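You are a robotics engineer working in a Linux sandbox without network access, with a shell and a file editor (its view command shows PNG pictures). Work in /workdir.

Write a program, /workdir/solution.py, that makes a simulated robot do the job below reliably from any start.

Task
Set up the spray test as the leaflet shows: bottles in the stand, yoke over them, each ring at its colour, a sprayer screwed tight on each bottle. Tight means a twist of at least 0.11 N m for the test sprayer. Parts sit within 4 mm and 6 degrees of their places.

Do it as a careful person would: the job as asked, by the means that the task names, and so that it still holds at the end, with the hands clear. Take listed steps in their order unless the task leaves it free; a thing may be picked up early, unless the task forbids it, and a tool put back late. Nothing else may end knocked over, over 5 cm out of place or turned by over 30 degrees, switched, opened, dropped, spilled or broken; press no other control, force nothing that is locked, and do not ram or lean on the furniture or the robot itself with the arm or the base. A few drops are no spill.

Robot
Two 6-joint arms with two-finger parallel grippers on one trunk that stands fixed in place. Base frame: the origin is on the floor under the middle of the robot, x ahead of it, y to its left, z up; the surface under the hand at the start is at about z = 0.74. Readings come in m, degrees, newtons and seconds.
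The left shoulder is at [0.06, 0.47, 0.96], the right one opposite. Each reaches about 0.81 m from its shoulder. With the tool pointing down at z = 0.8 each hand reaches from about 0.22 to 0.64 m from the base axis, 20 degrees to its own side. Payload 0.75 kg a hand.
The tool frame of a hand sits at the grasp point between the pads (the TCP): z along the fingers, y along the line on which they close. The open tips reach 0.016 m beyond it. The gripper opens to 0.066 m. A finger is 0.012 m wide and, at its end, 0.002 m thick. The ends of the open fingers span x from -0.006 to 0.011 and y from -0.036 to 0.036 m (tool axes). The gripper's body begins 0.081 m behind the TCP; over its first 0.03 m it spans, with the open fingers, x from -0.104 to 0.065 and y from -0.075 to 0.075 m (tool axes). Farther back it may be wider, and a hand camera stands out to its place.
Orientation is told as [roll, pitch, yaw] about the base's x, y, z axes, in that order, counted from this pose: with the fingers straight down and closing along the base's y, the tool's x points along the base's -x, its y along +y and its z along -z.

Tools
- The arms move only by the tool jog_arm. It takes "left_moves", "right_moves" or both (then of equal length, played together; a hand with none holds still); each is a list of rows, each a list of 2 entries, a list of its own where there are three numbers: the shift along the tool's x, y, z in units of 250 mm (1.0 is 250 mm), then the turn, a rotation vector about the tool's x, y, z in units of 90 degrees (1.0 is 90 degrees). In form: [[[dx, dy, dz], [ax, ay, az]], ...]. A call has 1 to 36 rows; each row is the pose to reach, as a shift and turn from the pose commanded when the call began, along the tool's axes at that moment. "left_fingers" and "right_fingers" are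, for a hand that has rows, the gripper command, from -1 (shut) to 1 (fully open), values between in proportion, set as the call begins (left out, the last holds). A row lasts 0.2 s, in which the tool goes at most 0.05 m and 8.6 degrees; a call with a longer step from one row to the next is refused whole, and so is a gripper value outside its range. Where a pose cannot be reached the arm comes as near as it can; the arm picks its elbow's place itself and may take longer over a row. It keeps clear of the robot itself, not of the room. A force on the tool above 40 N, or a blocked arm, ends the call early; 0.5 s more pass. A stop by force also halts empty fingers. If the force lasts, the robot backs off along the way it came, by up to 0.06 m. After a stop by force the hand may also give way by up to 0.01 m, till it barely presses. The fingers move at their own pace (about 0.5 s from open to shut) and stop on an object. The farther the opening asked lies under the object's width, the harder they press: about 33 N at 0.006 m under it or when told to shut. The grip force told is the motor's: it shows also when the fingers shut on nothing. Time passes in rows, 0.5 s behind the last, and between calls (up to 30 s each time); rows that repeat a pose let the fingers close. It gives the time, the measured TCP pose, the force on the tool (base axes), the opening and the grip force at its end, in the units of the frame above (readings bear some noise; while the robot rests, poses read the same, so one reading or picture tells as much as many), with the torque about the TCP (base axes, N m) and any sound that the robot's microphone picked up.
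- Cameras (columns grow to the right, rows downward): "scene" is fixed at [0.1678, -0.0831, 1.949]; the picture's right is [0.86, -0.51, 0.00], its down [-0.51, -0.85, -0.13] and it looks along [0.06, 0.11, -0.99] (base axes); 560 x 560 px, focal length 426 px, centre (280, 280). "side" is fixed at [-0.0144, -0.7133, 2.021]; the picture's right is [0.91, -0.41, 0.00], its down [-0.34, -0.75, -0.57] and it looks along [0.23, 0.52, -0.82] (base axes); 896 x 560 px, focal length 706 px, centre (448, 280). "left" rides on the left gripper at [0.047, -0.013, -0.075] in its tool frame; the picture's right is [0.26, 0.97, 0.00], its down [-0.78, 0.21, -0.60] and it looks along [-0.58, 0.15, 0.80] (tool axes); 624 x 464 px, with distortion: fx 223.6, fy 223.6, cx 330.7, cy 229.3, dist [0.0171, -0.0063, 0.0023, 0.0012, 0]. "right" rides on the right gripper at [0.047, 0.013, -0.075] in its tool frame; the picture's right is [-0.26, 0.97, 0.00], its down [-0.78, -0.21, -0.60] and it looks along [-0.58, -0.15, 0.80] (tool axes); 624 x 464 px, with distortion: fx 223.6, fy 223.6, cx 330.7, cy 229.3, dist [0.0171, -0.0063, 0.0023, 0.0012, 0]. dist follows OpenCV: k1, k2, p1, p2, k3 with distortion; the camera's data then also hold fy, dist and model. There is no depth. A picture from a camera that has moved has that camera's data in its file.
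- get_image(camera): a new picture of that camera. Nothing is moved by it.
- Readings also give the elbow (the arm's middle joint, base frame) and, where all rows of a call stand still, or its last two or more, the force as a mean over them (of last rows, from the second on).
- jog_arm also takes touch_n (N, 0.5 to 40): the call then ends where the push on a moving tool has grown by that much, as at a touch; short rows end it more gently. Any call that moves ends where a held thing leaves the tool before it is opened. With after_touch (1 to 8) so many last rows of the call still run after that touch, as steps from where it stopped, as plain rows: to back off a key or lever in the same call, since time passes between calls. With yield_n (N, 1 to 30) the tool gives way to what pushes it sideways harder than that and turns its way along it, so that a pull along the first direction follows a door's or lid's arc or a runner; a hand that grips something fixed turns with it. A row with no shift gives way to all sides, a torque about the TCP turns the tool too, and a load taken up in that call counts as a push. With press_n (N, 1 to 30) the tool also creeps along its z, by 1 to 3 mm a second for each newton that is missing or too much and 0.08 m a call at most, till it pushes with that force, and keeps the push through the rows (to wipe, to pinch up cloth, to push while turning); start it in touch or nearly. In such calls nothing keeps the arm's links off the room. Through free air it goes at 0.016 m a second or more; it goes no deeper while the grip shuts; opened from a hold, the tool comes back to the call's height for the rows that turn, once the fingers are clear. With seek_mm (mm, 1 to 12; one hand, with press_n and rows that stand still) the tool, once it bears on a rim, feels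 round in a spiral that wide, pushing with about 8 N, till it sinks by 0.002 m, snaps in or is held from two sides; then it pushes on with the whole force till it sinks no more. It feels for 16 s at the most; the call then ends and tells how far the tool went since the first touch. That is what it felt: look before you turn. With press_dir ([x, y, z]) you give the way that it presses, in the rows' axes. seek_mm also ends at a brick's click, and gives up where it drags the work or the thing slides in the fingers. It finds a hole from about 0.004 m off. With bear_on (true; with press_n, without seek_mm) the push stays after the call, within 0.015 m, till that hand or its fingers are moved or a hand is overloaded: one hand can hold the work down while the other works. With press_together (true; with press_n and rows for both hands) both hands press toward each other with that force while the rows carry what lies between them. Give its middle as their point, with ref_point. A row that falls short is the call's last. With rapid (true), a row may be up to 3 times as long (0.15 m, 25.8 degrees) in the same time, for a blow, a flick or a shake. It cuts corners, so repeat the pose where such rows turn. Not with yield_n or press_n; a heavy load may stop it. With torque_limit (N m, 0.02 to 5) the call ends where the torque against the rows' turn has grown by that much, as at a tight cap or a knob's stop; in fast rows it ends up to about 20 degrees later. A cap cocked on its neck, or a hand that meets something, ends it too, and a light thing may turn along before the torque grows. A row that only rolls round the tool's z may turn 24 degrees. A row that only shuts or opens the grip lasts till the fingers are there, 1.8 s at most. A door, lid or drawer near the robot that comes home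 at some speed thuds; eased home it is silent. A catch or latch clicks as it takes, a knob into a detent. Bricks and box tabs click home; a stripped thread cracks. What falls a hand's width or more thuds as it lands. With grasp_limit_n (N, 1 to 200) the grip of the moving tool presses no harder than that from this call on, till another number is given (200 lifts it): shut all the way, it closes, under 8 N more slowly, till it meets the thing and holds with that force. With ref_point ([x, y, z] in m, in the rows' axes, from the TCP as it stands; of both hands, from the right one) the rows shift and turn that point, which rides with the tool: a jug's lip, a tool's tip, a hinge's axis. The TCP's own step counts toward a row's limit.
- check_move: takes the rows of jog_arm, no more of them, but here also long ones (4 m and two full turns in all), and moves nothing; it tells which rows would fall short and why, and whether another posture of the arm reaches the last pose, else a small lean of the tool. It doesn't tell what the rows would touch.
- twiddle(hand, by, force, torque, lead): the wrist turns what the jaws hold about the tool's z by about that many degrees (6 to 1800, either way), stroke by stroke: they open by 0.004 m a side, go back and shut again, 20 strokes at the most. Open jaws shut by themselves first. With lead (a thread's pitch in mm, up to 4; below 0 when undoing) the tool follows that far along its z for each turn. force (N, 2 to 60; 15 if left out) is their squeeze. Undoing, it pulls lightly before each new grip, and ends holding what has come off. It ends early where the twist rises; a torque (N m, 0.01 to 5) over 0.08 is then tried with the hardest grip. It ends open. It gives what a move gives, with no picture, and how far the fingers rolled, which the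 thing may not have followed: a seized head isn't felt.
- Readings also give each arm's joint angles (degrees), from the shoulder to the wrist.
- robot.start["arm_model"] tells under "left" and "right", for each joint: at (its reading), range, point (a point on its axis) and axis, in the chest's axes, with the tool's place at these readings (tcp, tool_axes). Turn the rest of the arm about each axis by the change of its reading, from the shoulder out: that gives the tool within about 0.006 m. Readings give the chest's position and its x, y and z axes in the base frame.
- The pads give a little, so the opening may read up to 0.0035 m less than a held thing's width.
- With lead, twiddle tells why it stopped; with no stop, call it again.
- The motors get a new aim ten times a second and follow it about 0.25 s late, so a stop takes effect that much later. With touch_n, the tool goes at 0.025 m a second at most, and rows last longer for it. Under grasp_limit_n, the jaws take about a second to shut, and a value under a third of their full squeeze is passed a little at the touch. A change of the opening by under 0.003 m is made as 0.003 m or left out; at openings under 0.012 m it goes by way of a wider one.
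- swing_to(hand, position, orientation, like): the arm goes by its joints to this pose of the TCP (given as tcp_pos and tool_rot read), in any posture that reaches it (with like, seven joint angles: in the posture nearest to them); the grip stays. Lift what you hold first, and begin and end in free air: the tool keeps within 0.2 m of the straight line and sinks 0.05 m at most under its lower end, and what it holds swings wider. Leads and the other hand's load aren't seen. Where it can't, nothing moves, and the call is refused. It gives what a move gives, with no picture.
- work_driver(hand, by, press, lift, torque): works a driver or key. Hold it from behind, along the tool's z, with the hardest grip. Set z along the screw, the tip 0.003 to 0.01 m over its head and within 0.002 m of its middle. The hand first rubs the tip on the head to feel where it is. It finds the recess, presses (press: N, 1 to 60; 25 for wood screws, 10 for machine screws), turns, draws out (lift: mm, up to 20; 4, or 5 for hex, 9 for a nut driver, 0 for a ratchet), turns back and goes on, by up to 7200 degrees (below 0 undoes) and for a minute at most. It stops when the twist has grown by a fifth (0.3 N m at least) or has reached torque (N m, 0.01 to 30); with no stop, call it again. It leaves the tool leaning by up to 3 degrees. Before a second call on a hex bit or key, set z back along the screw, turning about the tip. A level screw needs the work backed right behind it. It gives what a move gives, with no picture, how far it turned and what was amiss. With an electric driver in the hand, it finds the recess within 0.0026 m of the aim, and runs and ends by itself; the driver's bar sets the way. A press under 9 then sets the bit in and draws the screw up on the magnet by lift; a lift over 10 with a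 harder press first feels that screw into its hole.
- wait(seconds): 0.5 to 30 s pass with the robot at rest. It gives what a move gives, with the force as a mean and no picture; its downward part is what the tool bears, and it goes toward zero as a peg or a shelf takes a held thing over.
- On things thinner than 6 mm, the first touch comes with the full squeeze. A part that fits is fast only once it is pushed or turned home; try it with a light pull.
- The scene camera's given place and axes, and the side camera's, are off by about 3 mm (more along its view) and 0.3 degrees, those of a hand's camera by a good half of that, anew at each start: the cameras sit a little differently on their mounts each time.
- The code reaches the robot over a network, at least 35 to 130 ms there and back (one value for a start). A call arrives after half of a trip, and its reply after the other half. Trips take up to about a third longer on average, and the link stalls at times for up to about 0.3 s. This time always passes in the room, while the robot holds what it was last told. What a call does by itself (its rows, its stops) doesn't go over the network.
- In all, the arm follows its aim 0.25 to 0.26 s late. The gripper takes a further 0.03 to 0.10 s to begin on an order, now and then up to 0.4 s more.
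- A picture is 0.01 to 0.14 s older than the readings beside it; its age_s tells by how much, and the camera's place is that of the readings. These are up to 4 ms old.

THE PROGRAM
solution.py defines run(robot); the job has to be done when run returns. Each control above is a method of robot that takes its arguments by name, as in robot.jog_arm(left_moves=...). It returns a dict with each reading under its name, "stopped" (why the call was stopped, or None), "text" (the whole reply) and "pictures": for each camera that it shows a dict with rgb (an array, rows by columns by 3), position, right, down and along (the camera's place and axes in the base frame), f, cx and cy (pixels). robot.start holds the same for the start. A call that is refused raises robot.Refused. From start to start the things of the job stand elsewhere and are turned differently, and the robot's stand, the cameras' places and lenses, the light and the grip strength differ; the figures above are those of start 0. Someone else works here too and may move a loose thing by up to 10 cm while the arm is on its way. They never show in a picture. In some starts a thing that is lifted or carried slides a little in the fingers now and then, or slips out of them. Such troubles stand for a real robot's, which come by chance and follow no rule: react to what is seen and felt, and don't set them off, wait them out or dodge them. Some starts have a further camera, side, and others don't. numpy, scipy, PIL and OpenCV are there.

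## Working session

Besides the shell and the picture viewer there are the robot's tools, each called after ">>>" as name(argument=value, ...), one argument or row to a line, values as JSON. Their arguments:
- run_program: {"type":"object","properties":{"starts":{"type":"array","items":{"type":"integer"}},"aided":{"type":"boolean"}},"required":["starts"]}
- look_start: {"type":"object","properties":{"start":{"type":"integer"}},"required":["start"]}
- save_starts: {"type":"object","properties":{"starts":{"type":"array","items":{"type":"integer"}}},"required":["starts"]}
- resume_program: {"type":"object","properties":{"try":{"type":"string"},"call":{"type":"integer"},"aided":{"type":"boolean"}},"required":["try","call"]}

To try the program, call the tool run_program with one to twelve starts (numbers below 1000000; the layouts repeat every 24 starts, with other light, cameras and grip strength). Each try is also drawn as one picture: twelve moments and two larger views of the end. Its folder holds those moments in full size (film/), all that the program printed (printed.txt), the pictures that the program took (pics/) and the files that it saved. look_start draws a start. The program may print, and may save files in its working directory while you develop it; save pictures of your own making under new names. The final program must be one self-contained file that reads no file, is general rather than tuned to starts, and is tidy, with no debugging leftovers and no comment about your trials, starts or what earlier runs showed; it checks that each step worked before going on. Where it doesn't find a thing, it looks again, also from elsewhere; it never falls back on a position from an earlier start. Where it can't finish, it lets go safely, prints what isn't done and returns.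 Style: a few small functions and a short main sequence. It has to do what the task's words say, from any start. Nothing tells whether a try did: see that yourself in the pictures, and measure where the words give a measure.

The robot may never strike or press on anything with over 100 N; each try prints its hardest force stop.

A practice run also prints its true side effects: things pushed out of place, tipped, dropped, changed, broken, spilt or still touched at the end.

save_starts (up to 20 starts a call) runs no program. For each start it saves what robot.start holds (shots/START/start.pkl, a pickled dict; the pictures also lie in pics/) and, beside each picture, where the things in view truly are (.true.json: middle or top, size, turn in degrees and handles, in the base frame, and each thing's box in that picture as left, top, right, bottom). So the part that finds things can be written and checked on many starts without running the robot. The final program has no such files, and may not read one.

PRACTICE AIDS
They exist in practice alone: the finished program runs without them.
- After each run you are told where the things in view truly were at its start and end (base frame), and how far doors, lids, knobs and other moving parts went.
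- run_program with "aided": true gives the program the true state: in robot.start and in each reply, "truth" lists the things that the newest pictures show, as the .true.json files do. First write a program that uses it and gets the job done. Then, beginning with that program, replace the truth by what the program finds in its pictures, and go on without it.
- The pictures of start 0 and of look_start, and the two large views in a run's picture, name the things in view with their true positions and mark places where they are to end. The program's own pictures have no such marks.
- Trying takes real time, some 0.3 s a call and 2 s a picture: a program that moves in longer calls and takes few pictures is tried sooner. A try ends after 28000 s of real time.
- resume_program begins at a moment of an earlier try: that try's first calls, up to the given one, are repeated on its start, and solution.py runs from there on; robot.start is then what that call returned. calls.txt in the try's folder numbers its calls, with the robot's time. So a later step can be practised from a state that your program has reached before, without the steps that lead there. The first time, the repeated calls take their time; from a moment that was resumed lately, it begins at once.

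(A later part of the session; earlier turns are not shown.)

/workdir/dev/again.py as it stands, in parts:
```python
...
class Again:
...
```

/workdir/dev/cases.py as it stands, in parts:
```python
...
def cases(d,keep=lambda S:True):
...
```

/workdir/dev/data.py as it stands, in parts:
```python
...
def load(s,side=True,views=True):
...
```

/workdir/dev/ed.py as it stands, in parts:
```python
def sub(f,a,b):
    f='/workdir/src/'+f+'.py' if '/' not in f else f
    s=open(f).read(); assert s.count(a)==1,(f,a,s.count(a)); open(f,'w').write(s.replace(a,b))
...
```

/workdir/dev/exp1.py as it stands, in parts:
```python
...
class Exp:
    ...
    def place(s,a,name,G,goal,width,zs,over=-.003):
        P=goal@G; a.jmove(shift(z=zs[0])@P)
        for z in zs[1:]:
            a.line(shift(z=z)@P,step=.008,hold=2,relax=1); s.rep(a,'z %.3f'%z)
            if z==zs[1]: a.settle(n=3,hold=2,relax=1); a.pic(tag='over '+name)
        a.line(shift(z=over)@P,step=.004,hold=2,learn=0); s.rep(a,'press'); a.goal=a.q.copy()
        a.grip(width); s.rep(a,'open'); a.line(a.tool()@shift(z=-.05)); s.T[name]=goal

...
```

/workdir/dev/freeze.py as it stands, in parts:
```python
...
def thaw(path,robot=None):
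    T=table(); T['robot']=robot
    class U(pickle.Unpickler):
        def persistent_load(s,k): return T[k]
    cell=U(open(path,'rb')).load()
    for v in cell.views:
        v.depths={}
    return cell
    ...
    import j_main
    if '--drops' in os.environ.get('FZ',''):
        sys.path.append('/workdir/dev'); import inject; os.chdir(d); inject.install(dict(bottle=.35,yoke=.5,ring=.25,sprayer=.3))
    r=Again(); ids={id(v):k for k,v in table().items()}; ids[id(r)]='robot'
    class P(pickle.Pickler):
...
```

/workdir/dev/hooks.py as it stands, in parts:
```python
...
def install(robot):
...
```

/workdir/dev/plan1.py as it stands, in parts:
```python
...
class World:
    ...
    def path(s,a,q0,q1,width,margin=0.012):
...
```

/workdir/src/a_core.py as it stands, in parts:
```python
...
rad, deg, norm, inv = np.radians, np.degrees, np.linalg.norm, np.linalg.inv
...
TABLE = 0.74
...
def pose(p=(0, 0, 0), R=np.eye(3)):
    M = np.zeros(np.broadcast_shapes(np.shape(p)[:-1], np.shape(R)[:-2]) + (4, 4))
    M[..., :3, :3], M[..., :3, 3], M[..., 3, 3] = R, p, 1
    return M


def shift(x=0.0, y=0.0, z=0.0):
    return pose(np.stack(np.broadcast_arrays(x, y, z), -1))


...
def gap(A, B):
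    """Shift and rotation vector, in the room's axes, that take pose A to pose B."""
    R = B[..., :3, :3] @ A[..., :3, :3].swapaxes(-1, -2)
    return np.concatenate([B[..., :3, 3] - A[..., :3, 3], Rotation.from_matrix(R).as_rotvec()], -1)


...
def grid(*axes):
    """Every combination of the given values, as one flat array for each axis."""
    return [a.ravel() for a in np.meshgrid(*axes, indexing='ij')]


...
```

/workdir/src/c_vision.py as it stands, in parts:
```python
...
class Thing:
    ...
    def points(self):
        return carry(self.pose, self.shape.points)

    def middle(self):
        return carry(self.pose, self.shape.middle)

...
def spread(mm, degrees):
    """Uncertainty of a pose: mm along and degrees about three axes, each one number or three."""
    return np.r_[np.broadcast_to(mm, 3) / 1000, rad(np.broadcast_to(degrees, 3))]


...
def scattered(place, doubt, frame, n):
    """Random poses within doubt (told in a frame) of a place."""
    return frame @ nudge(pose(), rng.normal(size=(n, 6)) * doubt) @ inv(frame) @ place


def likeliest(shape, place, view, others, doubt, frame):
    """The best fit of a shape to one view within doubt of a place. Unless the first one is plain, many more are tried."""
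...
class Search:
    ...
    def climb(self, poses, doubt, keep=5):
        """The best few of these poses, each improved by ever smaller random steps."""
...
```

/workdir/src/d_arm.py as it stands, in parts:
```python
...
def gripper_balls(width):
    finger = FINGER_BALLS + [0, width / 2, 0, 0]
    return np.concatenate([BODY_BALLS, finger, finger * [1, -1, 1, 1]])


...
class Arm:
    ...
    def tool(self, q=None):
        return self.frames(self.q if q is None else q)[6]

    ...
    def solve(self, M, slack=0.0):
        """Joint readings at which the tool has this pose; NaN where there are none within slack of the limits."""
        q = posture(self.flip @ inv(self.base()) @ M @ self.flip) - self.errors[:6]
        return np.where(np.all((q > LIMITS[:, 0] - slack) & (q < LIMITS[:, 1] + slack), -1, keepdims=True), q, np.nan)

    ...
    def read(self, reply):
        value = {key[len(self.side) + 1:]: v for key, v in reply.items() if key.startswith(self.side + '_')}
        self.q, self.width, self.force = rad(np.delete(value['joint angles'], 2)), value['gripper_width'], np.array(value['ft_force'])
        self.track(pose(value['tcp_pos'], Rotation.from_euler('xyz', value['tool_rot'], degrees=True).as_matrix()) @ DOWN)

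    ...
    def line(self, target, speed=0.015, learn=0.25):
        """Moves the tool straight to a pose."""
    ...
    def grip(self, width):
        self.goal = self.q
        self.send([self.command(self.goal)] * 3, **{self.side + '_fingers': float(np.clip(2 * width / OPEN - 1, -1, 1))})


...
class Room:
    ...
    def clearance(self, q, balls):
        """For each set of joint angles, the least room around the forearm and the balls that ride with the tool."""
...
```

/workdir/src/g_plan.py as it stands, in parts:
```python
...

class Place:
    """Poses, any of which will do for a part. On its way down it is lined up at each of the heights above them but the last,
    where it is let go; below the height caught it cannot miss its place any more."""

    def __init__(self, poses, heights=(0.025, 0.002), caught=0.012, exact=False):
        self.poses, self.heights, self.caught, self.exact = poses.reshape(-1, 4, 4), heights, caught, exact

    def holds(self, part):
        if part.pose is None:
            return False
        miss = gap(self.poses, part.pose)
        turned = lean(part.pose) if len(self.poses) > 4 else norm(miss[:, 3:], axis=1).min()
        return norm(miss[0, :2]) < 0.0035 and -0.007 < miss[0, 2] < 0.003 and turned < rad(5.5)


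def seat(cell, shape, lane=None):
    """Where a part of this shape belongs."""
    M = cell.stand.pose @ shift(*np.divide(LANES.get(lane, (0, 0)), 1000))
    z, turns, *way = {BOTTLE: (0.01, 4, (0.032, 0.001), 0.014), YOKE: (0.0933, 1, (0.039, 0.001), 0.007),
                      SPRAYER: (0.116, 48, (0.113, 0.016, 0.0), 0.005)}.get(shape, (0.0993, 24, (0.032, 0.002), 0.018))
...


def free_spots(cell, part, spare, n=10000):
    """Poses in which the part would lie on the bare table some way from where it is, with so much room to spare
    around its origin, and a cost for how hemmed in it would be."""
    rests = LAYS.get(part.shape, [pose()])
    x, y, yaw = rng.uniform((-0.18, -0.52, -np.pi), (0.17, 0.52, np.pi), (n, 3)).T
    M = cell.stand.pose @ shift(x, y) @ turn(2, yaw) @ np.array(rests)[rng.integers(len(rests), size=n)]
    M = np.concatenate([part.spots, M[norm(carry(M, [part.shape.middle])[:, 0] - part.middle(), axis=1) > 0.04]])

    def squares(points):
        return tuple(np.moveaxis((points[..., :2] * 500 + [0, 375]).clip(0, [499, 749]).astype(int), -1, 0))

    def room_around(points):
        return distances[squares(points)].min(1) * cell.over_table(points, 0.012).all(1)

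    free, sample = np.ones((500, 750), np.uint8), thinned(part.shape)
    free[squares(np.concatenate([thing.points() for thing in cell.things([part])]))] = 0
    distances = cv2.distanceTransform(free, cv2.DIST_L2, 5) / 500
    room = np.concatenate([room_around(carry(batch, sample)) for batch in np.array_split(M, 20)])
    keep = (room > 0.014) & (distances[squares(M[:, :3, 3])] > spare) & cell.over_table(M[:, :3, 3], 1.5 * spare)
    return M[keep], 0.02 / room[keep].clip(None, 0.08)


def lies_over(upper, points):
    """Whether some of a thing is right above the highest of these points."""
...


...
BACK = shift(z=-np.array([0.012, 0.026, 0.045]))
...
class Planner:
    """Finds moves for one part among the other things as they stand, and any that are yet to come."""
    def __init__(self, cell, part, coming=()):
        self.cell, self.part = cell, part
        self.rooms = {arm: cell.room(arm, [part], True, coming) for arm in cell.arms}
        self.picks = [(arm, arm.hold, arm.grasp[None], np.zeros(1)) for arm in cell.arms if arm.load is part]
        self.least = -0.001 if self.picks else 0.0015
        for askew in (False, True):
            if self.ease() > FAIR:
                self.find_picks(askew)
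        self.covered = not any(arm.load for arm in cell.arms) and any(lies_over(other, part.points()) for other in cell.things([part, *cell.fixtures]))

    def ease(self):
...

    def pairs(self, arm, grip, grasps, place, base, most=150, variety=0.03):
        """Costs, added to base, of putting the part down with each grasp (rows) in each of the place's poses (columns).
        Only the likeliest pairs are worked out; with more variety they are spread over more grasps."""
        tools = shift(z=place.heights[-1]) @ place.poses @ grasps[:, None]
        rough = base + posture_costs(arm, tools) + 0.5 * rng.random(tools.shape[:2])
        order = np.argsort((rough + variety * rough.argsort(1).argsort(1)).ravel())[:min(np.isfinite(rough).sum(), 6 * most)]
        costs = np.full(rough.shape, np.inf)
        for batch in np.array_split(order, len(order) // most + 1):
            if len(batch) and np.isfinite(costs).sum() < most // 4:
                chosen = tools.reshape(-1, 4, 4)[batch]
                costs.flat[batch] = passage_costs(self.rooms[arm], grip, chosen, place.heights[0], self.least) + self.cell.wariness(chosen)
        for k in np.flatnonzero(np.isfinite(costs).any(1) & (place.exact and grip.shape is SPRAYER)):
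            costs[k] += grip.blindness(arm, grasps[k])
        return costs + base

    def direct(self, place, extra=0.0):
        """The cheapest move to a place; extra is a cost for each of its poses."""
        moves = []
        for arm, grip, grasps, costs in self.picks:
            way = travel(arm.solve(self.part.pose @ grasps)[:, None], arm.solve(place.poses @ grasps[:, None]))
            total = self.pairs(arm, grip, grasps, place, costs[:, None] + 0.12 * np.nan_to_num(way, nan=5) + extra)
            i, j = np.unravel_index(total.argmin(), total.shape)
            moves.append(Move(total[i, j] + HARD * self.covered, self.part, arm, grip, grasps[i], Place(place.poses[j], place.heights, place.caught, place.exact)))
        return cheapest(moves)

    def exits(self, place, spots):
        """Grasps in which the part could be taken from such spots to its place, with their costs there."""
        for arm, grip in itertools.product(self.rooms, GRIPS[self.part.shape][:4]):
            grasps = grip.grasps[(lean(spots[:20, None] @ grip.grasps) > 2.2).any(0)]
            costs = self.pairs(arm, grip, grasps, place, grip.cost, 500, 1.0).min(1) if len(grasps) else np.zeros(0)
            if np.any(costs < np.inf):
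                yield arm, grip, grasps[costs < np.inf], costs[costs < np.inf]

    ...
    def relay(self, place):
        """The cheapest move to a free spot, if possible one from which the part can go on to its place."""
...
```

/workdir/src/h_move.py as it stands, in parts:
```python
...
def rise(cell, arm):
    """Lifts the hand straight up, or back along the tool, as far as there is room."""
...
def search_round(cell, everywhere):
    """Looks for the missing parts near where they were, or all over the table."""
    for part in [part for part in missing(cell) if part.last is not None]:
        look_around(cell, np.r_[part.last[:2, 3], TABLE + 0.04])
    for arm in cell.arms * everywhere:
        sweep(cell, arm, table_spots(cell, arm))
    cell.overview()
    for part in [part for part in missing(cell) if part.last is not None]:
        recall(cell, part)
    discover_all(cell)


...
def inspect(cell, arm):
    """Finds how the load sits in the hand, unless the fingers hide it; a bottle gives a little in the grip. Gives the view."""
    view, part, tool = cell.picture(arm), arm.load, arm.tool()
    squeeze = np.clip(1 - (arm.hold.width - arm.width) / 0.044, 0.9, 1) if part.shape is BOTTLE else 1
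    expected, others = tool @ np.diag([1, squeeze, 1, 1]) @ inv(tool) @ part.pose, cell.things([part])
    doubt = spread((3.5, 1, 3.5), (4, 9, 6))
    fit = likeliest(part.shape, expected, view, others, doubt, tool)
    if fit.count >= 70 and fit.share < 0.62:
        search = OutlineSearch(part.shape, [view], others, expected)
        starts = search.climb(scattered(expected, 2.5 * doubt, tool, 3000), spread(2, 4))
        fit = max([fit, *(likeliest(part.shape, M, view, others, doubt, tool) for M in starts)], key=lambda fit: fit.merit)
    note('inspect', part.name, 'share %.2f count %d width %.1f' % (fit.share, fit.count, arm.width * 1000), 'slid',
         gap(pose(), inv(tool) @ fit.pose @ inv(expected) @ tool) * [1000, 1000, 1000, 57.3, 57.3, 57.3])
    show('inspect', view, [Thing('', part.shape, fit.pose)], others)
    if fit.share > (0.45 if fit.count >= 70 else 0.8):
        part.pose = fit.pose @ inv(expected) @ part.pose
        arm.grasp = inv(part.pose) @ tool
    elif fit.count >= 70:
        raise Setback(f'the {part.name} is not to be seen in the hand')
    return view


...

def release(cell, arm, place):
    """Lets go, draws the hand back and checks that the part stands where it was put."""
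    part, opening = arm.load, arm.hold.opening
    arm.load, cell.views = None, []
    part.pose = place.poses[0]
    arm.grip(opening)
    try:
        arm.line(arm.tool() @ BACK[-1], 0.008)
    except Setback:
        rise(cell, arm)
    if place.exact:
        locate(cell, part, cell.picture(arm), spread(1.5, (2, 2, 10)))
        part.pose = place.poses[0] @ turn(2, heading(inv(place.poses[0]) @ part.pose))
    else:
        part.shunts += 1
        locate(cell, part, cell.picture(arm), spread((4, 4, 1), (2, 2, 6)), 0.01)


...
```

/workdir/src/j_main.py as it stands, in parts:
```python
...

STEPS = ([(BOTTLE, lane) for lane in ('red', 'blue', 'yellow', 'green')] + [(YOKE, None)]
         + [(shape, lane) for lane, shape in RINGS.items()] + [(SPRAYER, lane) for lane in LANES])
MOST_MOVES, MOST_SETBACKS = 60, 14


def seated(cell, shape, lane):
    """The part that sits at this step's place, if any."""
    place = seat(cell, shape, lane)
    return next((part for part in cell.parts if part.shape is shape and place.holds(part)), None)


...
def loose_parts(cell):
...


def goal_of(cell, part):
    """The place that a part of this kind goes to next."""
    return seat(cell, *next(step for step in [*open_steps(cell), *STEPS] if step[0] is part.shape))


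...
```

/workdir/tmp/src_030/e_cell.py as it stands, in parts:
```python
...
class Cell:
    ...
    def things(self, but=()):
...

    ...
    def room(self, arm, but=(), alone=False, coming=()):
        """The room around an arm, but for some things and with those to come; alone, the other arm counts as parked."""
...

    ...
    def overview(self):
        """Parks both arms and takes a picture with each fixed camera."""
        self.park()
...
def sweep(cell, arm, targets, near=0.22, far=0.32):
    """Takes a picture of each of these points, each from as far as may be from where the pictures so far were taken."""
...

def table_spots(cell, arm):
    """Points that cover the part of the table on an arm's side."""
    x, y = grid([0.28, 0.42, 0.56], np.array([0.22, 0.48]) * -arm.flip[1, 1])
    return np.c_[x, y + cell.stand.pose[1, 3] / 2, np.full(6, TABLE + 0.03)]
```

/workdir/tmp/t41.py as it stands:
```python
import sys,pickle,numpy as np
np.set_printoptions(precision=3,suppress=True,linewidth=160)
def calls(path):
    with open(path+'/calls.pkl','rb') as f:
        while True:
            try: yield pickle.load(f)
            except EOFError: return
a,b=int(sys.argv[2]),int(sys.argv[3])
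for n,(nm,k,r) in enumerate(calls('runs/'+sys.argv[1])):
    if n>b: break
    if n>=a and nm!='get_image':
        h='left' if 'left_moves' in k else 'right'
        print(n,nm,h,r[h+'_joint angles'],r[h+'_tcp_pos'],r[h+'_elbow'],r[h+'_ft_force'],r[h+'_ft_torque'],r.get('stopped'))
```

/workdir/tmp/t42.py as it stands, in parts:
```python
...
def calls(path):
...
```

```bash
cd /workdir; export OMP_NUM_THREADS=1 OPENBLAS_NUM_THREADS=1; python tmp/t41.py 031_start52 529 537; ls runs/031_start52/state_05*; python tmp/t42.py 031_start52 533 532 534; python - <<'E'
import pickle,numpy as np
np.set_printoptions(precision=1,suppress=True,linewidth=160)
f=open('runs/031_start52/calls.pkl','rb')
for n in range(535): nm,k,r=pickle.load(f)
print(np.array(k['right_moves']).reshape(-1,6)[:6]*[250,250,250,90,90,90]); print(r['text'][:600])
E
cat tmp/fz34.txt
```

```text
529 jog_arm right [32.2, 59.6, 0.0, 56.3, 83.9, 62.6, -106.7] [0.5023, 0.0164, 0.8727] [0.304, -0.3161, 1.0609] [3.9, 2.0, -1.0] [0.04, 0.07, 0.06] None
531 jog_arm right [32.2, 59.6, 0.0, 56.3, 83.9, 62.6, -106.6] [0.5021, 0.0166, 0.8726] [0.304, -0.3161, 1.0609] [-1.8, -1.1, -0.4] [-0.01, 0.0, 0.05] None
532 jog_arm right [29.4, 55.1, 0.0, 63.0, 84.9, 65.2, -113.4] [0.5036, -0.0128, 0.8874] [0.3041, -0.3319, 1.083] [17.3, 24.4, -7.3] [1.44, -0.39, 1.39] None
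534 jog_arm right [29.5, 54.9, 0.0, 63.3, 84.7, 65.2, -114.9] [0.5017, -0.0122, 0.8878] [0.3031, -0.332, 1.084] [1.8, 3.1, -2.5] [0.52, -0.2, 0.64] stopped in row 2 (right hand): the force on the tool passed its limit at 48 N (the readings are from after the stop); the commanded pose is now the measured one
535 swing_to right [29.5, 54.9, 0.0, 63.2, 84.7, 65.2, -114.8] [0.5019, -0.0121, 0.8878] [0.3031, -0.332, 1.084] [1.1, 1.7, -2.1] [0.18, -0.04, 0.13] None
536 jog_arm right [29.4, 45.6, 0.0, 60.9, 79.4, 67.5, -102.0] [0.5002, -0.0139, 0.9876] [0.283, -0.3439, 1.1271] [0.5, -0.1, -0.6] [0.02, 0.03, -0.02] None
537 jog_arm right [-65.1, -19.9, 0.0, 104.7, -0.3, 92.2, 0.4] [0.1698, -0.7093, 1.0897] [0.0408, -0.428, 1.2619] [-0.1, -0.4, 0.4] [0.06, -0.01, 0.03] None
runs/031_start52/state_0533.pkl
runs/031_start52/state_0570.pkl
runs/031_start52/state_0587.pkl
532 tool [493.   -1.1 878.7] down in tool [95.   4.5 31. ] cam [ 49.1  14.4 -79.3]
    rack [ 464.9 -216.9] gap -1.5 pt [ 56.   24.9 -85.1] ball [ 50.  13. -83.  15.]
    yoke [436.   88.2] gap 25.5 pt [33.  22.1 22.6] ball [ 7.5 21.5 14.   1.5]
    bottle [489.9  34. ] gap 17.9 pt [ 7.9 -8.8 28.6] ball [  7.5 -21.5  14.    1.5]
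    sprayer [483.2  35. ] gap 2.9 pt [ -6.7 -20.3  14.8] ball [ -2.5 -21.5  14.    1.5]
    red ring [489.8  34. ] gap 21.4 pt [ 21.8 -14.   30.2] ball [  7.5 -21.5  14.    1.5]
534 tool [491.1  -0.6 879.1] down in tool [94.7  7.1 31.3] cam [ 49.1  14.4 -79.3]
    rack [ 464.9 -216.9] gap -1.1 pt [ 56.3  25.1 -85.5] ball [ 50.  13. -83.  15.]
    yoke [436.   88.2] gap 25.4 pt [33.1 21.3 22.1] ball [ 7.5 21.5 14.   1.5]
    bottle [489.9  34. ] gap 16.4 pt [  8.9 -10.3  27.9] ball [  7.5 -21.5  14.    1.5]
    sprayer [483.2  35. ] gap 1.5 pt [ -5.4 -22.3  14. ] ball [ -2.5 -21.5  14.    1.5]
    red ring [489.8  34. ] gap 21.3 pt [ 22.9 -15.2  29.6] ball [  7.5 -21.5  14.    1.5]
[[ -13.7  -10.   -36.6    1.8    1.2    1.6]
 [ -16.   -20.3  -77.     3.9    3.3    4.8]
 [ -17.3  -27.5 -118.1    6.3    5.4    8.1]
 [ -17.6  -31.5 -159.5    8.9    7.5   11.8]
 [ -17.   -32.3 -201.2   11.8    9.5   15.6]
 [ -15.7  -29.8 -242.7   14.8   11.6   19.7]]
clock: 1100.5
left_tcp_pos: [0.1714, 0.708, 1.0903]
left_tool_rot: [0.1, -3.6, 65.3]
left_ft_force: [0.5, 0.4, -0.1]
left_ft_torque: [0.01, -0.02, -0.01]
left_gripper_width: 0.0658
left_gripper_force: 0.1
left_joint angles: [-64.9, -20.3, 0.0, 105.0, -0.1, 91.7, 0.3]
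left_elbow: [0.0401, 0.426, 1.262]
right_tcp_pos: [0.5017, -0.0122, 0.8878]
right_tool_rot: [-2.5, -74.2, 102.0]
right_ft_force: [1.8, 3.1, -2.5]
right_ft_torque: [0.52, -0.2, 0.64]
right_gripper_width: 0.04
right_gripper_force: 0.1
right_joint angles: [29.5, 54.9, 0.0, 63.3, 84.7, 65.2, -114.9]
right_elbow: [0.3031, -0.332, 1.084
```

```bash
cd /workdir; export OMP_NUM_THREADS=1 OPENBLAS_NUM_THREADS=1; cat dev/ed.py; PYTHONPATH=dev python - <<'E'
from ed import *
g='src/g_plan.py'
sub(g,"""        self.least = -0.001 if self.picks else 0.0015
""","")
sub(g,'''    def pairs(self, arm, grip, grasps, place, base, most=150, variety=0.03):
        """Costs, added to base, of putting the part down with each grasp (rows) in each of the place's poses (columns).
        Only the likeliest pairs are worked out; with more variety they are spread over more grasps."""''',
'''    def pairs(self, arm, grip, grasps, place, base, least, most=150, variety=0.03):
        """Costs, added to base, of putting the part down with each grasp (rows) in each of the place's poses (columns),
        with at least so much room. Only the likeliest pairs are worked out; with more variety they are spread over more grasps."""''')
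sub(g,"place.heights[0], self.least)","place.heights[0], least)")
sub(g,"""            total = self.pairs(arm, grip, grasps, place, costs[:, None] + 0.12 * np.nan_to_num(way, nan=5) + extra)
""","""            base = costs[:, None] + 0.12 * np.nan_to_num(way, nan=5) + extra
            if arm.load is self.part:
                total = self.pairs(arm, grip, grasps, place, base + self.fouling(arm, place), -0.001)
            else:
                total = self.pairs(arm, grip, grasps, place, base, 0.0015)
""")
sub(g,"""    def direct(self, place, extra=0.0):""",'''    def fouling(self, arm, place):
        """An endless cost for each of the place's poses in which the shut fingers, as they hold the part, would land on something."""
        q = np.nan_to_num(arm.solve(shift(z=place.heights[-1]) @ place.poses @ arm.grasp))
        return np.where(self.rooms[arm].clearance(q, gripper_balls(arm.width)) < -0.001, np.inf, 0)

    def direct(self, place, extra=0.0):''')
sub(g,"self.pairs(arm, grip, grasps, place, grip.cost, 500, 1.0)","self.pairs(arm, grip, grasps, place, grip.cost, 0.002, 500, 1.0)")
E
cat tmp/fz34.txt; ps aux | grep freeze | head -3
```

```text
def sub(f,a,b):
    f='/workdir/src/'+f+'.py' if '/' not in f else f
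    s=open(f).read(); assert s.count(a)==1,(f,a,s.count(a)); open(f,'w').write(s.replace(a,b))
def between(f,a,b,new):
    f='/workdir/src/'+f+'.py' if '/' not in f else f
    s=open(f).read(); i=s.index(a); j=s.index(b,i) if b else len(s); open(f,'w').write(s[:i]+new+s[j:])
agent    25757  0.0  0.0   4320  2668 ?        S    00:04   0:00 grep freeze
```

```bash
cd /workdir; cat dev/again.py dev/cases.py; ls runs/*/cases.pkl
```

```text
"""replays a run with its own code and recorded replies; saves the state at every locate/inspect/cranked picture: again.py dir"""
import sys,pickle,builtins,os
d=sys.argv[1]; sys.path[:0]=[d+'/src']
import numpy as np
def calls(path):
    with open(path+'/calls.pkl','rb') as f:
        while True:
            try: yield pickle.load(f)
            except EOFError: return
class Again:
    Refused=KeyError
    def __init__(s): s.it=calls(d); s.start=next(s.it)[2]; s.n=0
    def __getattr__(s,name):
        def call(**kw):
            nm,k,r=next(s.it); s.n+=1; s.last=r
            assert nm==name and all(np.allclose(kw[x],k[x],atol=1e-3) for x in kw if x.endswith('moves')),(s.n,nm,name)
            return r
        return call
builtins.note=builtins.show=builtins.judge=lambda *a:None
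import j_main,h_move,i_screw
r=Again(); out=open(d+'/cases.pkl','wb')
def state(cell,kind,part,arm=None):
    return dict(kind=kind,n=r.n,part=cell.parts.index(part),parts=[(p.pose,p.last) for p in cell.parts],fixtures=[f.pose for f in cell.fixtures],tints=cell.tints,fixed=cell.fixed,
        arms=[(a.q,a.errors,a.width,a.mount) for a in cell.arms],arm=arm and cell.arms.index(arm),grip=arm and arm.hold and j_main.GRIPS[arm.hold.shape].index(arm.hold))
i0,l0=h_move.inspect,h_move.locate
def inspect(cell,arm):
    S=state(cell,'inspect',arm.load,arm); part=arm.load
    try: return i0(cell,arm)
    finally: S.update(n=r.n,picture=r.last['pictures'],after=part.pose); pickle.dump(S,out)
def locate(cell,part,view,*a):
    S=state(cell,'locate',part,view.camera)
    try: return l0(cell,part,view,*a)
    finally: S.update(picture=r.last['pictures'],after=part.pose); pickle.dump(S,out)
h_move.inspect,h_move.locate=inspect,locate
import resource
j_main.run(r); print(d,'replayed',r.n,'peak MB',resource.getrusage(0).ru_maxrss//1024)
import sys,glob,pickle,builtins,time; sys.path[:0]=['/workdir/src','/workdir/dev']
from fake import *
from rec import calls
builtins.show=builtins.judge=builtins.note=lambda *a:None
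from j_main import *
from viz import overlay,label
from mont import mont
def cases(d,keep=lambda S:True):
    d='/workdir/runs/'+d.split('/')[-1]; start=next(calls(d))[2]; cell=Cell(Kin(start)); cell.robot=Still(start,{})
    with open(d+'/cases.pkl','rb') as f:
        while True:
            try: S=pickle.load(f)
            except EOFError: return
            cell.parts=list_parts(); S['name']=cell.parts[S['part']].name; S['run']=d.split('/')[-1]
            if not keep(S): continue
            cell.fixed,cell.tints,cell.views=S['fixed'],S['tints'],[]
            cell.fixtures=[Thing(n,sh,p) for (n,sh),p in zip((('stand',STAND),('rack',RACK),('leaflet',LEAFLET)),S['fixtures'])]; cell.stand,cell.leaflet=cell.fixtures[0],cell.fixtures[-1]
            for p,(a,b) in zip(cell.parts,S['parts']): p.pose,p.last=a,b
            for a,(q,e,w,m) in zip(cell.arms,S['arms']): a.q,a.goal,a.errors,a.width,a.mount,a.load=q,q,e,w,m,None
            arm,part=cell.arms[S['arm']],cell.parts[S['part']]; cell.robot.pics=S['picture']
            if S['kind']=='inspect': arm.load,arm.hold,arm.grasp=part,GRIPS[part.shape][S['grip']],inv(part.pose)@arm.tool()
            yield S,cell,arm,part
def slid(arm,A,B): return gap(pose(),inv(arm.tool())@B@inv(A)@arm.tool())*[1000,1000,1000,57.3,57.3,57.3]
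runs/027_start26/cases.pkl
runs/027_start38/cases.pkl
runs/027_start42/cases.pkl
runs/027_start44/cases.pkl
runs/028_start28/cases.pkl
runs/028_start41/cases.pkl
runs/028_start45/cases.pkl
runs/028_start46/cases.pkl
runs/030_start105/cases.pkl
runs/030_start25/cases.pkl
runs/030_start27/cases.pkl
runs/030_start36/cases.pkl
runs/030_start40/cases.pkl
runs/030_start43/cases.pkl
runs/030_start47/cases.pkl
```

```bash
cd /workdir; export OMP_NUM_THREADS=1 OPENBLAS_NUM_THREADS=1; PYTHONPATH=dev python - <<'E'
from ed import *
sub('dev/again.py',"r=Again(); out=","if '--drops' in os.environ.get('FZ',''):\n    sys.path.append('/workdir/dev'); import inject; os.chdir(d); inject.install(dict(bottle=.35,yoke=.5,ring=.25,sprayer=.3))\nr=Again(); out=")
h='src/h_move.py'
sub(h,"""        starts = search.climb(scattered(expected, 2.5 * doubt, tool, 3000), spread(2, 4))
        fit = max([fit, *(likeliest(part.shape, M, view, others, doubt, tool) for M in starts)], key=lambda fit: fit.merit)
""","""        starts = search.climb(scattered(expected, 2.5 * doubt, tool, 3000), spread(2, 4))
        wide = [likeliest(part.shape, M, view, others, doubt, tool) for M in starts]
        slides = gap(pose(), inv(tool) @ np.array([fit.pose for fit in wide]) @ inv(expected) @ tool)
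        merits = np.array([fit.merit for fit in wide]) - 0.001 * ((slides / doubt) ** 2).sum(1)
        fit = wide[merits.argmax()] if merits.max() > fit.merit + 0.03 else fit
""")
sub(h,'''def release(cell, arm, place):
    """Lets go, draws the hand back and checks that the part stands where it was put."""
    part, opening = arm.load, arm.hold.opening
    arm.load, cell.views = None, []
    part.pose = place.poses[0]
    arm.grip(opening)
    try:
        arm.line(arm.tool() @ BACK[-1], 0.008)
    except Setback:
        rise(cell, arm)
''','''def withdraw(cell, arm):
    """Draws the open hand back along the tool, and upward meanwhile where that leaves it more room."""
    steps = np.linspace(0.25, 1, 4)
    ways = shift(z=np.outer([0, 0.006, 0.012, 0.02], steps)) @ arm.tool() @ pose(np.outer(steps, BACK[-1, :3, 3]))
    q = arm.solve(ways, rad(2))
    room = cell.room(arm).clearance(np.nan_to_num(q).reshape(-1, 6), gripper_balls(arm.width)).reshape(q.shape[:2])
    try:
        arm.line(ways[np.where(np.isnan(q[..., 0]), -1, room.clip(None, 0.003).round(3)).sum(1).argmax(), -1], 0.008)
    except Setback:
        rise(cell, arm)


def release(cell, arm, place):
    """Lets go, draws the hand back and checks that the part stands where it was put."""
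    part, opening = arm.load, arm.hold.opening
    arm.load, cell.views = None, []
    part.pose = place.poses[0]
    arm.grip(opening)
    withdraw(cell, arm)
''')
sub(h,"        sweep(cell, arm, table_spots(cell, arm))\n    cell.overview()\n    for part in [","        sweep(cell, arm, table_spots(cell, arm, (0.1, 0.34, 0.58)))\n    cell.overview()\n    for part in [")
sub(h,"        sweep(cell, arm, table_spots(cell, arm))\n","        sweep(cell, arm, table_spots(cell, arm, (0.22, 0.48)))\n")
sub('src/e_cell.py','''def table_spots(cell, arm):
    """Points that cover the part of the table on an arm's side."""
    x, y = grid([0.28, 0.42, 0.56], np.array([0.22, 0.48]) * -arm.flip[1, 1])
    return np.c_[x, y + cell.stand.pose[1, 3] / 2, np.full(6, TABLE + 0.03)]''','''def table_spots(cell, arm, rows):
    """Points that cover the part of the table on an arm's side, in rows this far from the middle."""
    x, y = grid([0.28, 0.42, 0.56], np.multiply(rows, -arm.flip[1, 1]))
    return np.c_[x, y + cell.stand.pose[1, 3] / 2, np.full(len(x), TABLE + 0.03)]''')
E
cat src/a_core.py | sed -n 1,90p; cat tmp/fz34.txt
```

```text
import itertools
from contextlib import suppress
from functools import lru_cache

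import cv2
import numpy as np
from scipy.spatial import cKDTree
from scipy.spatial.transform import Rotation

cv2.setNumThreads(1)
rad, deg, norm, inv = np.radians, np.degrees, np.linalg.norm, np.linalg.inv
X, Z = np.eye(3)[::2]
TABLE = 0.74
rng = np.random.default_rng(1)


class Setback(Exception):
    """A step did not go as planned; the parts have to be looked at anew."""


# ---------------------------------------------------------------- poses (4 x 4 matrices, or stacks of them)

def pose(p=(0, 0, 0), R=np.eye(3)):
    M = np.zeros(np.broadcast_shapes(np.shape(p)[:-1], np.shape(R)[:-2]) + (4, 4))
    M[..., :3, :3], M[..., :3, 3], M[..., 3, 3] = R, p, 1
    return M


def shift(x=0.0, y=0.0, z=0.0):
    return pose(np.stack(np.broadcast_arrays(x, y, z), -1))


def turn(axis, angle):
    """Pose that turns by angle (rad) about the axis 0, 1 or 2."""
    M = pose(np.zeros(np.shape(angle) + (3,)))
    i, j = (axis + 1) % 3, (axis + 2) % 3
    M[..., i, i] = M[..., j, j] = np.cos(angle)
    M[..., j, i] = np.sin(angle)
    M[..., i, j] = -M[..., j, i]
    return M


def gap(A, B):
    """Shift and rotation vector, in the room's axes, that take pose A to pose B."""
    R = B[..., :3, :3] @ A[..., :3, :3].swapaxes(-1, -2)
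    return np.concatenate([B[..., :3, 3] - A[..., :3, 3], Rotation.from_matrix(R).as_rotvec()], -1)


def nudge(M, v):
    """The pose M shifted and turned about its own origin, in the room's axes."""
    return pose(M[..., :3, 3] + v[..., :3], Rotation.from_rotvec(v[..., 3:]).as_matrix() @ M[..., :3, :3])


def carry(M, points):
    offset = M[..., None, :3, 3] if M.ndim > 2 else M[:3, 3]
    return np.asarray(points) @ M[..., :3, :3].swapaxes(-1, -2) + offset


def unit(v):
    return v / (norm(v, axis=-1, keepdims=True) + 1e-12)


def wrap(angle, period=2 * np.pi):
    return (angle + period / 2) % period - period / 2


def heading(M):
    return np.arctan2(M[..., 1, 0], M[..., 0, 0])


def lean(M):
    return np.arccos(np.clip(M[..., 2, 2], -1, 1))


def grid(*axes):
    """Every combination of the given values, as one flat array for each axis."""
    return [a.ravel() for a in np.meshgrid(*axes, indexing='ij')]


DOWN = turn(1, np.pi)


def hand_pose(p, yaw=0.0, tilt=0.0):
    """Tool pose at p: fingers down, then tipped by tilt toward the direction yaw."""
    return pose(p) @ turn(2, yaw) @ turn(1, -tilt) @ DOWN


# ---------------------------------------------------------------- kinematics of the right arm; the left is its mirror image

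SHOULDER = np.array([0.06, -0.47, 0.96])
```

```bash
cd /workdir; export OMP_NUM_THREADS=1 OPENBLAS_NUM_THREADS=1; PYTHONPATH=dev python - <<'E'
from ed import *
j,g='src/j_main.py','src/g_plan.py'
s=open(j).read()
steps=s[s.index('STEPS = ('):s.index('MOST_MOVES, MOST')]
funcs=s[s.index('def seated('):s.index('def goal_of(')]
open(j,'w').write(s.replace(steps,'').replace(funcs,''))
sub(g,"\n\nclass Place:\n",steps+"\n\nclass Place:\n")
sub(g,"def free_spots(",funcs+"def free_spots(")
sub(g,"""        self.covered = not any(arm.load for arm in cell.arms) and any(lies_over(other, part.points()) for other in cell.things([part, *cell.fixtures]))
""","""        others = [] if any(arm.load for arm in cell.arms) else [other for other in loose_parts(cell) if other is not part]
        self.covered = any(lies_over(other, part.points()) for other in others)
""")
E
sed -n 58,72p src/g_plan.py; head -12 src/j_main.py; sleep 100; cat tmp/fz34.txt
```

```text
GRIPS = {BOTTLE: [Grip(BOTTLE, shift(z=0.1) @ around([0, *both(15, 30, 45, 60, 75, 90), 105]), 0.0265, 0.046),
                  Grip(BOTTLE, shift(z=[0.056, 0.025])[:, None] @ around(both(*range(30, 151, 15)), 4), 0.044, 0.06, 1.5)],
         YOKE: [Grip(YOKE, shift(z=0.033) @ around([0, *both(15, 30), 40, 50]), 0.02, 0.04)],
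         SPRAYER: [Grip(SPRAYER, shift(-0.004, 0, 0.048) @ around(np.arange(-120, 121, 15), 2), 0.027, 0.048),
                   Grip(SPRAYER, shift(z=0.005) @ around(both(60, 70, 80, 90, 100, 115, 130)) @ shift(z=-0.008), 0.0315, 0.04, 0.4, 0.002),
                   Grip(SPRAYER, shift(0.04, 0, 0.044) @ ABOUT_Z @ shift(-0.0025, 0, -0.007), 0.018, 0.028, 1.4),
                   Grip(SPRAYER, shift(-0.023, 0, 0.044) @ ABOUT_Z @ shift(z=-0.007), 0.037, 0.047, 2.0, 0.001),
                   Grip(SPRAYER, shift(z=[-0.016, -0.04, -0.065, -0.087])[:, None] @ around(both(30, 50, 70, 90, 110, 130, 150), 12)
                        @ shift(z=-0.011), 0.0045, 0.02, 2.2)]}
GRIPS.update({shape: [Grip(shape, ring_grasps(), 0.037, 0.054)] for shape in RINGS.values()})

LAYS = {BOTTLE: [pose(), *(shift(z=0.022) @ SIDEWAYS @ turn(2, rad([0, 90, 180, 270])))], SPRAYER: shift(z=0.017) @ RESTS[SPRAYER][1:]}
STEPS = ([(BOTTLE, lane) for lane in ('red', 'blue', 'yellow', 'green')] + [(YOKE, None)]
         + [(shape, lane) for lane, shape in RINGS.items()] + [(SPRAYER, lane) for lane in LANES])

from i_screw import *


# ---------------------------------------------------------------- the job

MOST_MOVES, MOST_SETBACKS = 60, 14


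def goal_of(cell, part):
    """The place that a part of this kind goes to next."""
    return seat(cell, *next(step for step in [*open_steps(cell), *STEPS] if step[0] is part.shape))
```

```bash
cd /workdir; export OMP_NUM_THREADS=1 OPENBLAS_NUM_THREADS=1; python dev/sim.py $(seq 0 23) 2>&1 | cut -c1-260; cat tmp/fz34.txt
```

```text
Still running in the background as job /tmp/bash_jobs.1000/bd80b9bdf0b1 (pid 25824).
```

```bash
cd /workdir; cat /tmp/bash_jobs.1000/bd80b9bdf0b1/stdout; cat tmp/fz34.txt; ps aux | grep python | head; free -m
```

```text
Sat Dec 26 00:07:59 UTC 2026
agent    25850  0.0  0.0   4320  2652 ?        S    00:17   0:00 grep python
               total        used        free      shared  buff/cache   available
Mem:            3984         609        2929          13         699        3374
Swap:              0           0           0
```

```bash
cd /workdir; export OMP_NUM_THREADS=1 OPENBLAS_NUM_THREADS=1; ls tmp | grep fz_031_start34; cat > tmp/t43.py <<'E'
import sys,builtins; sys.path[:0]=['/workdir/src','/workdir/dev']
builtins.note=builtins.show=builtins.judge=lambda *a:None
from j_main import *
from freeze import thaw
np.set_printoptions(precision=1,suppress=True,linewidth=160)
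for f,lane in (('031_start34_706','green'),('031_start37_395','blue'),('031_start37_417','blue')):
    cell=thaw('tmp/fz_%s.pkl'%f)
    arm=[a for a in cell.arms if a.load][0]
    goal=seat(cell,SPRAYER,lane); p=Planner(cell,arm.load)
    q=arm.solve(goal.poses@arm.grasp); k=~np.isnan(q[:,0])
    if k.any(): print(p.rooms[arm].clearance(q[k],gripper_balls(arm.width))*1000)
    m=p.direct(goal); print(f,'direct',m.cost); m=p.relay(goal); print('relay',m.cost,m.place.poses[0,:3,3]*1000)
E
python tmp/t43.py;  cat /tmp/bash_jobs.1000/bd80b9bdf0b1/stdout
```

```text
fz_031_start34_706.pkl
[ -1.3  -1.3  -2.5  -2.6  -1.   -1.7  -1.7  -7.6 -10.3 -13.9 -10.8 -10.7  -5.7 -10.6]
031_start34_706 direct inf
relay 5.702598338320852 [ 246.  -378.4  757.1]
031_start37_395 direct inf
relay 7.558478641523834 [254.2 -23.  757.2]
031_start37_417 direct inf
relay 7.1817060992140975 [265.  158.8 757.3]
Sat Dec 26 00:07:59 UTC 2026
```

```bash
cd /workdir; export OMP_NUM_THREADS=1 OPENBLAS_NUM_THREADS=1; cat > tmp/t44.py <<'E'
import sys; sys.path[:0]=['/workdir/dev']
from cases import *
np.set_printoptions(precision=1,suppress=True,linewidth=160)
import collections
R=collections.defaultdict(list)
for d in sorted(glob.glob('runs/*/cases.pkl')):
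    last=None
    for S,cell,arm,part in cases(d.split('/')[1],lambda S:S['kind']=='inspect'):
        M=S['after']
        if M is None: continue
        for lane in (LANES if part.shape is not YOKE else [None]):
            pl=seat(cell,part.shape,lane); g=gap(pl.poses,M); k=norm(g[:,3:],axis=1).argmin()
            if norm(g[k,:2])<.008 and g[k,2]>pl.heights[0]-.012 and last!=(S['part'],lane):
                last=(S['part'],lane); grasp=inv(M)@arm.tool(); q=arm.solve(shift(z=pl.heights[-1])@pl.poses[k]@grasp,.1)
                R[part.name.split()[-1],S['grip']].append(cell.room(arm,[part],True).clearance(q[None],gripper_balls(arm.width))[0]*1000)
for k,v in R.items(): print(k,np.sort(v)[:24])
E
python tmp/t44.py;  cat /tmp/bash_jobs.1000/bd80b9bdf0b1/stdout
```

```text
('bottle', 0) [22.8 23.7 30.5 31.  31.4 33.  33.  33.  33.  33.  33.  33.  33.  33.  33.  33.  33.  33.  33.  33.  33.  33.  33.  33. ]
('yoke', 0) [32.7 33.  33.  33.  33.  33.  33.  33.  33.  33.  33.  33.  33.  33. ]
('ring', 0) [2.1 2.8 3.1 3.2 3.2 3.3 3.5 3.5 3.5 3.6 3.7 3.8 3.8 3.8 3.8 3.8 3.9 3.9 3.9 3.9 3.9 4.  4.  4. ]
('sprayer', 0) [18.8 21.7 23.2 23.2 23.7 23.7 23.9 24.5 24.7 25. ]
('sprayer', 1) [-1.6 -1.3 -1.3 -1.2 -0.9 -0.9 -0.9 -0.9 -0.8 -0.5 -0.4 -0.3 -0.1  0.3  0.4  0.4  0.4  0.6  1.   1.   1.   1.1  1.5  1.6]
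('sprayer', 2) [ 3.2  3.8  7.9  8.5  8.7 11.2 12.5 20.3 23.7 24.9 31.7]
('sprayer', 3) [11.4]
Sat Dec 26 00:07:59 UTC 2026
0 ok 30s calls 400  Bl:1.0 Bl:0.7 Bl:0.7 Bl:0.7 Yl:0.7 br:3.5 !Sl4:7.9~ !Sl2:6.8~ rr:1.8 gr:2.0 yr:1.7 Sl1:2.5@l0 Sr:1.2@l16 Sl1:2.8@l0 Sr1:5.5~ Sr1:2.9@l8
1 ok 15s calls 351  Br:1.1 Bl:1.0 Bl:1.1 Bl:0.8 Yl:0.9 br:1.9 rr:1.5 gr:2.0 yr:1.5 Sr:2.3@l16 Sr:1.4@r16 Sr1:4.6@l0 Sr2:3.3@r0
2 ok 27s calls 396  Bl:1.0 Bl:0.7 Bl:0.8 Bl:1.0 Yl:0.8 !Sr1:5.9~ br:2.8 rr:3.8 gr:1.9 yr:1.9 Sr:2.0@l0 Sr1:2.8@r16 Sr1:5.3~ Sr1:2.9@l0 Sr1:6.0~ Sr1:2.7@r0
3 ok 20s calls 368  !Sr1:6.3~ Br:1.1 Bl:0.9 Bl:1.0 Bl:0.7 Yl:0.9 br:2.1 rr:1.6 gr:1.8 yr:1.6 Sr:1.4@l16 Sr1:2.8@r16 Sr2:4.3@l0 Sr1:2.9@r0
4 ok 36s calls 401  Bl:1.0 Bl:0.7 Bl:0.8 Bl:0.7 Yl:0.7 bl:4.0 rl:1.8 gr:2.2 !Sr1:6.1~ yr:1.7 Sl1:2.9@l8 Sr2:4.5@l24 Sr4:8.7~ [setback no clear way for the right arm]~ Sr1:3.0@l0 Sr4:8.7~ Sr1:2.9@l8
5 ok 26s calls 404  !Sr2:6.5~ Br:0.9 Br:1.1 Bl:3.2 Bl:1.3 Yl:2.2 br:1.9 rr:1.6 gr:1.5 !Sr1:6.6~ yr:1.4 Sr:1.2@r32 Sr1:2.8@r16 Sl1:2.8@r16 Sr2:7.0~ Sr1:2.8@r0
6 ok 14s calls 349  Br:1.1 Bl:1.0 Bl:1.1 Bl:0.8 Yl:1.1 br:1.9 rr:1.7 gr:1.8 yr:1.6 Sr:1.3@l16 Sr2:3.9@r16 Sr2:5.2@l0 Sr2:3.6@r0
7 ok 19s calls 366  Bl:1.3 Bl:1.0 Bl:1.0 Bl:0.8 Yl:1.0 br:2.3 rr:1.8 gr:2.1 yr:2.0 Sr:2.7@l24 Sr1:3.3@r32 Sr1:5.1@l0 Sr1:7.6~ Sr1:2.9@r16
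8 ok 36s calls 384  !rr:4.0~ Br:0.9 Bl:0.9 Bl:1.1 Bl:0.7 Yl:0.9 br:2.0 rr:1.5 gr:1.8 yr:1.4 Sr1:9.0~ Sr2:4.6@l24 Sr1:3.7@r16 Sr2:5.1@l8 Sr2:3.6@r0
9 ok 22s calls 379  Bl:1.2 Bl:0.7 Bl:0.9 Bl:0.7 Yl:0.7 br:2.1 rr:2.0 gr:2.0 yr:1.7 Sr:2.2@l8 Sr1:4.1@r24 Sr1:5.5~ Sr1:3.0@l0 Sr4:7.9~ Sr1:2.9@r8
10 ok 27s calls 367  Bl:1.0 Bl:0.7 Bl:0.8 Bl:0.8 Yl:0.7 br:3.5 rr:1.8 gr:2.0 yr:1.7 Sr1:6.6~ Sl1:3.6@l0 Sr:2.0@l16 Sr:1.9@l0 Sr2:3.4@l8
11 ok 19s calls 387  Bl:0.8 Bl:0.7 Bl:0.7 Bl:0.7 Yl:0.8 br:4.7~ bl:1.7 rl:1.5 gr:2.7 yr:1.8 Sl2:5.0@l0 Sr:1.8@l16 Sr1:3.1@l0 Sr1:5.3~ Sr1:2.7@l0
12 ok 19s calls 363  Br:1.2 Bl:0.9 Bl:1.1 Bl:0.8 Yl:0.9 br:1.9 rr:1.5 gr:1.8 yr:1.5 Sr:1.4@r32 Sr1:2.9@r8 Sr1:5.5~ Sr1:3.0@l8 Sr1:3.8@r0
13 ok 20s calls 372  Br:1.0 Bl:0.7 Bl:0.9 Bl:0.8 Yl:0.8 br:2.1 rr:1.7 gr:2.2 yr:1.5 Sr:2.1@l8 Sr3:4.2@r24 Sr1:5.8~ Sr1:2.8@l0 Sr2:3.4@r8
14 ok 21s calls 375  Bl:1.1 Bl:0.8 Bl:0.8 Bl:0.8 Yl:0.7 !Sr4:11.0~ br:3.8 rr:1.7 gr:1.9 yr:2.1 Sr1:4.2@l0 Sr1:3.1@r16 Sr1:4.7@l0 Sr3:7.5~ Sr1:3.0@r0
15 ok 20s calls 365  Bl:1.0 Bl:0.7 Bl:0.8 Bl:0.8 Yl:0.7 br:2.6 rr:1.9 gr:2.0 yr:1.7 Sr:2.6@l0 Sr1:3.3@l24 Sr4:7.8~ Sr1:2.9@l0 Sr2:4.0@l8
16 ok 23s calls 365  Br:2.0 Bl:1.2 Bl:1.4 Bl:1.0 Yl:1.2 br:1.9 rr:1.5 gr:1.7 yr:1.4 Sr:1.4@r32 Sr2:4.6@r16 Sr1:5.7~ Sr1:2.9@r16 Sr3:5.7@r0
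17 ok 35s calls 417  Bl:1.0 Bl:0.7 Bl:0.7 Bl:0.7 !Sl:7.8~ Yl:0.7 !Sr1:6.5~ br:4.7~ bl:1.5 rl:1.7 gr:4.6~ gl:1.4 yr:1.8 Sl:1.6@l8 Sr:2.4@l16 Sl1:3.3@l0 Sr2:3.5@l0
18 ok 26s calls 440  Bl:1.2 Bl:0.9 Bl:0.9 Bl:0.7 Yl:0.9 br:4.6~ bl:1.6 rr:2.9 !Sr4:10.2~ gr:2.5 !Sl4:8.1~ yr:1.9 Sl1:2.6@l24 Sr:2.2@r40@l32@r48@r48 Sl1:2.7@l0 Sr1:3.0@l24
19 ok 26s calls 373  Bl:1.0 Bl:0.7 Bl:0.8 Bl:0.8 Yl:0.7 br:2.0 rr:1.6 gr:1.9 yr:1.4 Sr:2.5@l8 Sr1:5.6~ Sr1:2.9@r24 Sr1:6.6~ Sr1:3.0@l0 Sr1:6.1@r8
20 ok 29s calls 400  !Sr2:10.3~ Bl:2.2 Bl:1.2 Bl:1.3 Bl:1.0 Yl:1.3 br:2.1 rr:2.0 gr:1.9 yr:1.7 Sr2:8.1~ Sl1:3.1@l48@l32 Sr:1.9@r32 Sr:1.2@l16 Sr1:2.7@r8
21 ok 46s calls 425  Bl:0.7 Bl:0.7 Bl:0.8 Bl:0.8 Yl:0.7 br:7.0~ bl:4.1 rl:1.6 !Sr3:13.1~ gr:2.1 yr:1.8 Sr:3.1@l0 Sr2:4.6@l0 Sr1:6.6~ Sr1:3.0@l0 Sr3:10.3~ [setback no clear way for the right arm]~ [setback no clear way for the right arm]~ Sr1:2.9@l0
22 ok 31s calls 429  Bl:1.2 Bl:1.0 Bl:1.0 Bl:0.7 Yl:0.9 !Sr4:8.6~ br:4.4~ bl:1.6 rr:2.2 gr:2.5 yr:1.8 Sl1:2.7@l24 Sr1:3.1@r48@l32 Sr4:7.8~ Sr1:2.8@l0 Sr4:8.6~ Sr1:3.0@l24
23 ok 23s calls 380  Br:0.6 Br:1.0 Bl:1.3 Bl:1.0 Yl:1.2 br:1.9 rr:1.5 gr:1.7 yr:2.2 Sr4:8.5~ Sl1:3.0@r32 Sr1:3.7@r16 Sr2:4.2@r16 Sr4:7.8~ Sr1:2.8@r0
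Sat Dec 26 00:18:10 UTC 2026
```

```bash
cd /workdir; export OMP_NUM_THREADS=1 OPENBLAS_NUM_THREADS=1; sed -i 's/shift(z=pl.heights\[-1\])@pl.poses\[k\]@grasp,.1)/shift(z=[0.005,0.01,0.015])@pl.poses[k]@grasp,.1)/; s/clearance(q\[None\],gripper_balls(arm.width))\[0\]/clearance(q,gripper_balls(arm.width)).min()/' tmp/t44.py; python tmp/t44.py | grep "sprayer', 1"; sed -i 's/q=arm.solve(goal.poses@arm.grasp); k=~np.isnan(q\[:,0\])/q=arm.solve(shift(z=[0.005,0.01,0.015])[:,None]@goal.poses@arm.grasp); k=~np.isnan(q[...,0]).any(0)/; s/print(p.rooms\[arm\].clearance(q\[k\],gripper_balls(arm.width))\*1000)/print(p.rooms[arm].clearance(q[:,k].reshape(-1,6),gripper_balls(arm.width)).reshape(3,-1)*1000)/' tmp/t43.py; python tmp/t43.py
```

```text
('sprayer', 1) [0.  0.1 0.3 0.3 0.3 0.3 0.4 0.7 0.8 1.2 1.2 1.4 1.4 1.5 1.5 1.5 1.6 1.7 1.8 1.9 1.9 2.1 2.1 2.1]
[[ -1.1  -0.4  -0.7  -0.2  -0.5  -0.4  -0.8  -5.3 -10.4  -9.7 -12.4 -12.8  -8.3  -9.3]
 [ -0.6  -0.2   0.2  -0.   -0.9  -0.4  -0.8  -4.8 -13.4 -11.9  -8.5  -8.6  -9.   -7.7]
 [ -1.    0.4  -0.3  -0.8  -0.5  -0.1  -0.   -3.2  -9.1  -8.6  -5.1  -3.7  -4.3  -3.4]]
031_start34_706 direct inf
relay 5.702598338320852 [ 246.  -378.4  757.1]
031_start37_395 direct inf
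relay 7.558478641523834 [254.2 -23.  757.2]
031_start37_417 direct inf
relay 7.1817060992140975 [265.  158.8 757.3]
```

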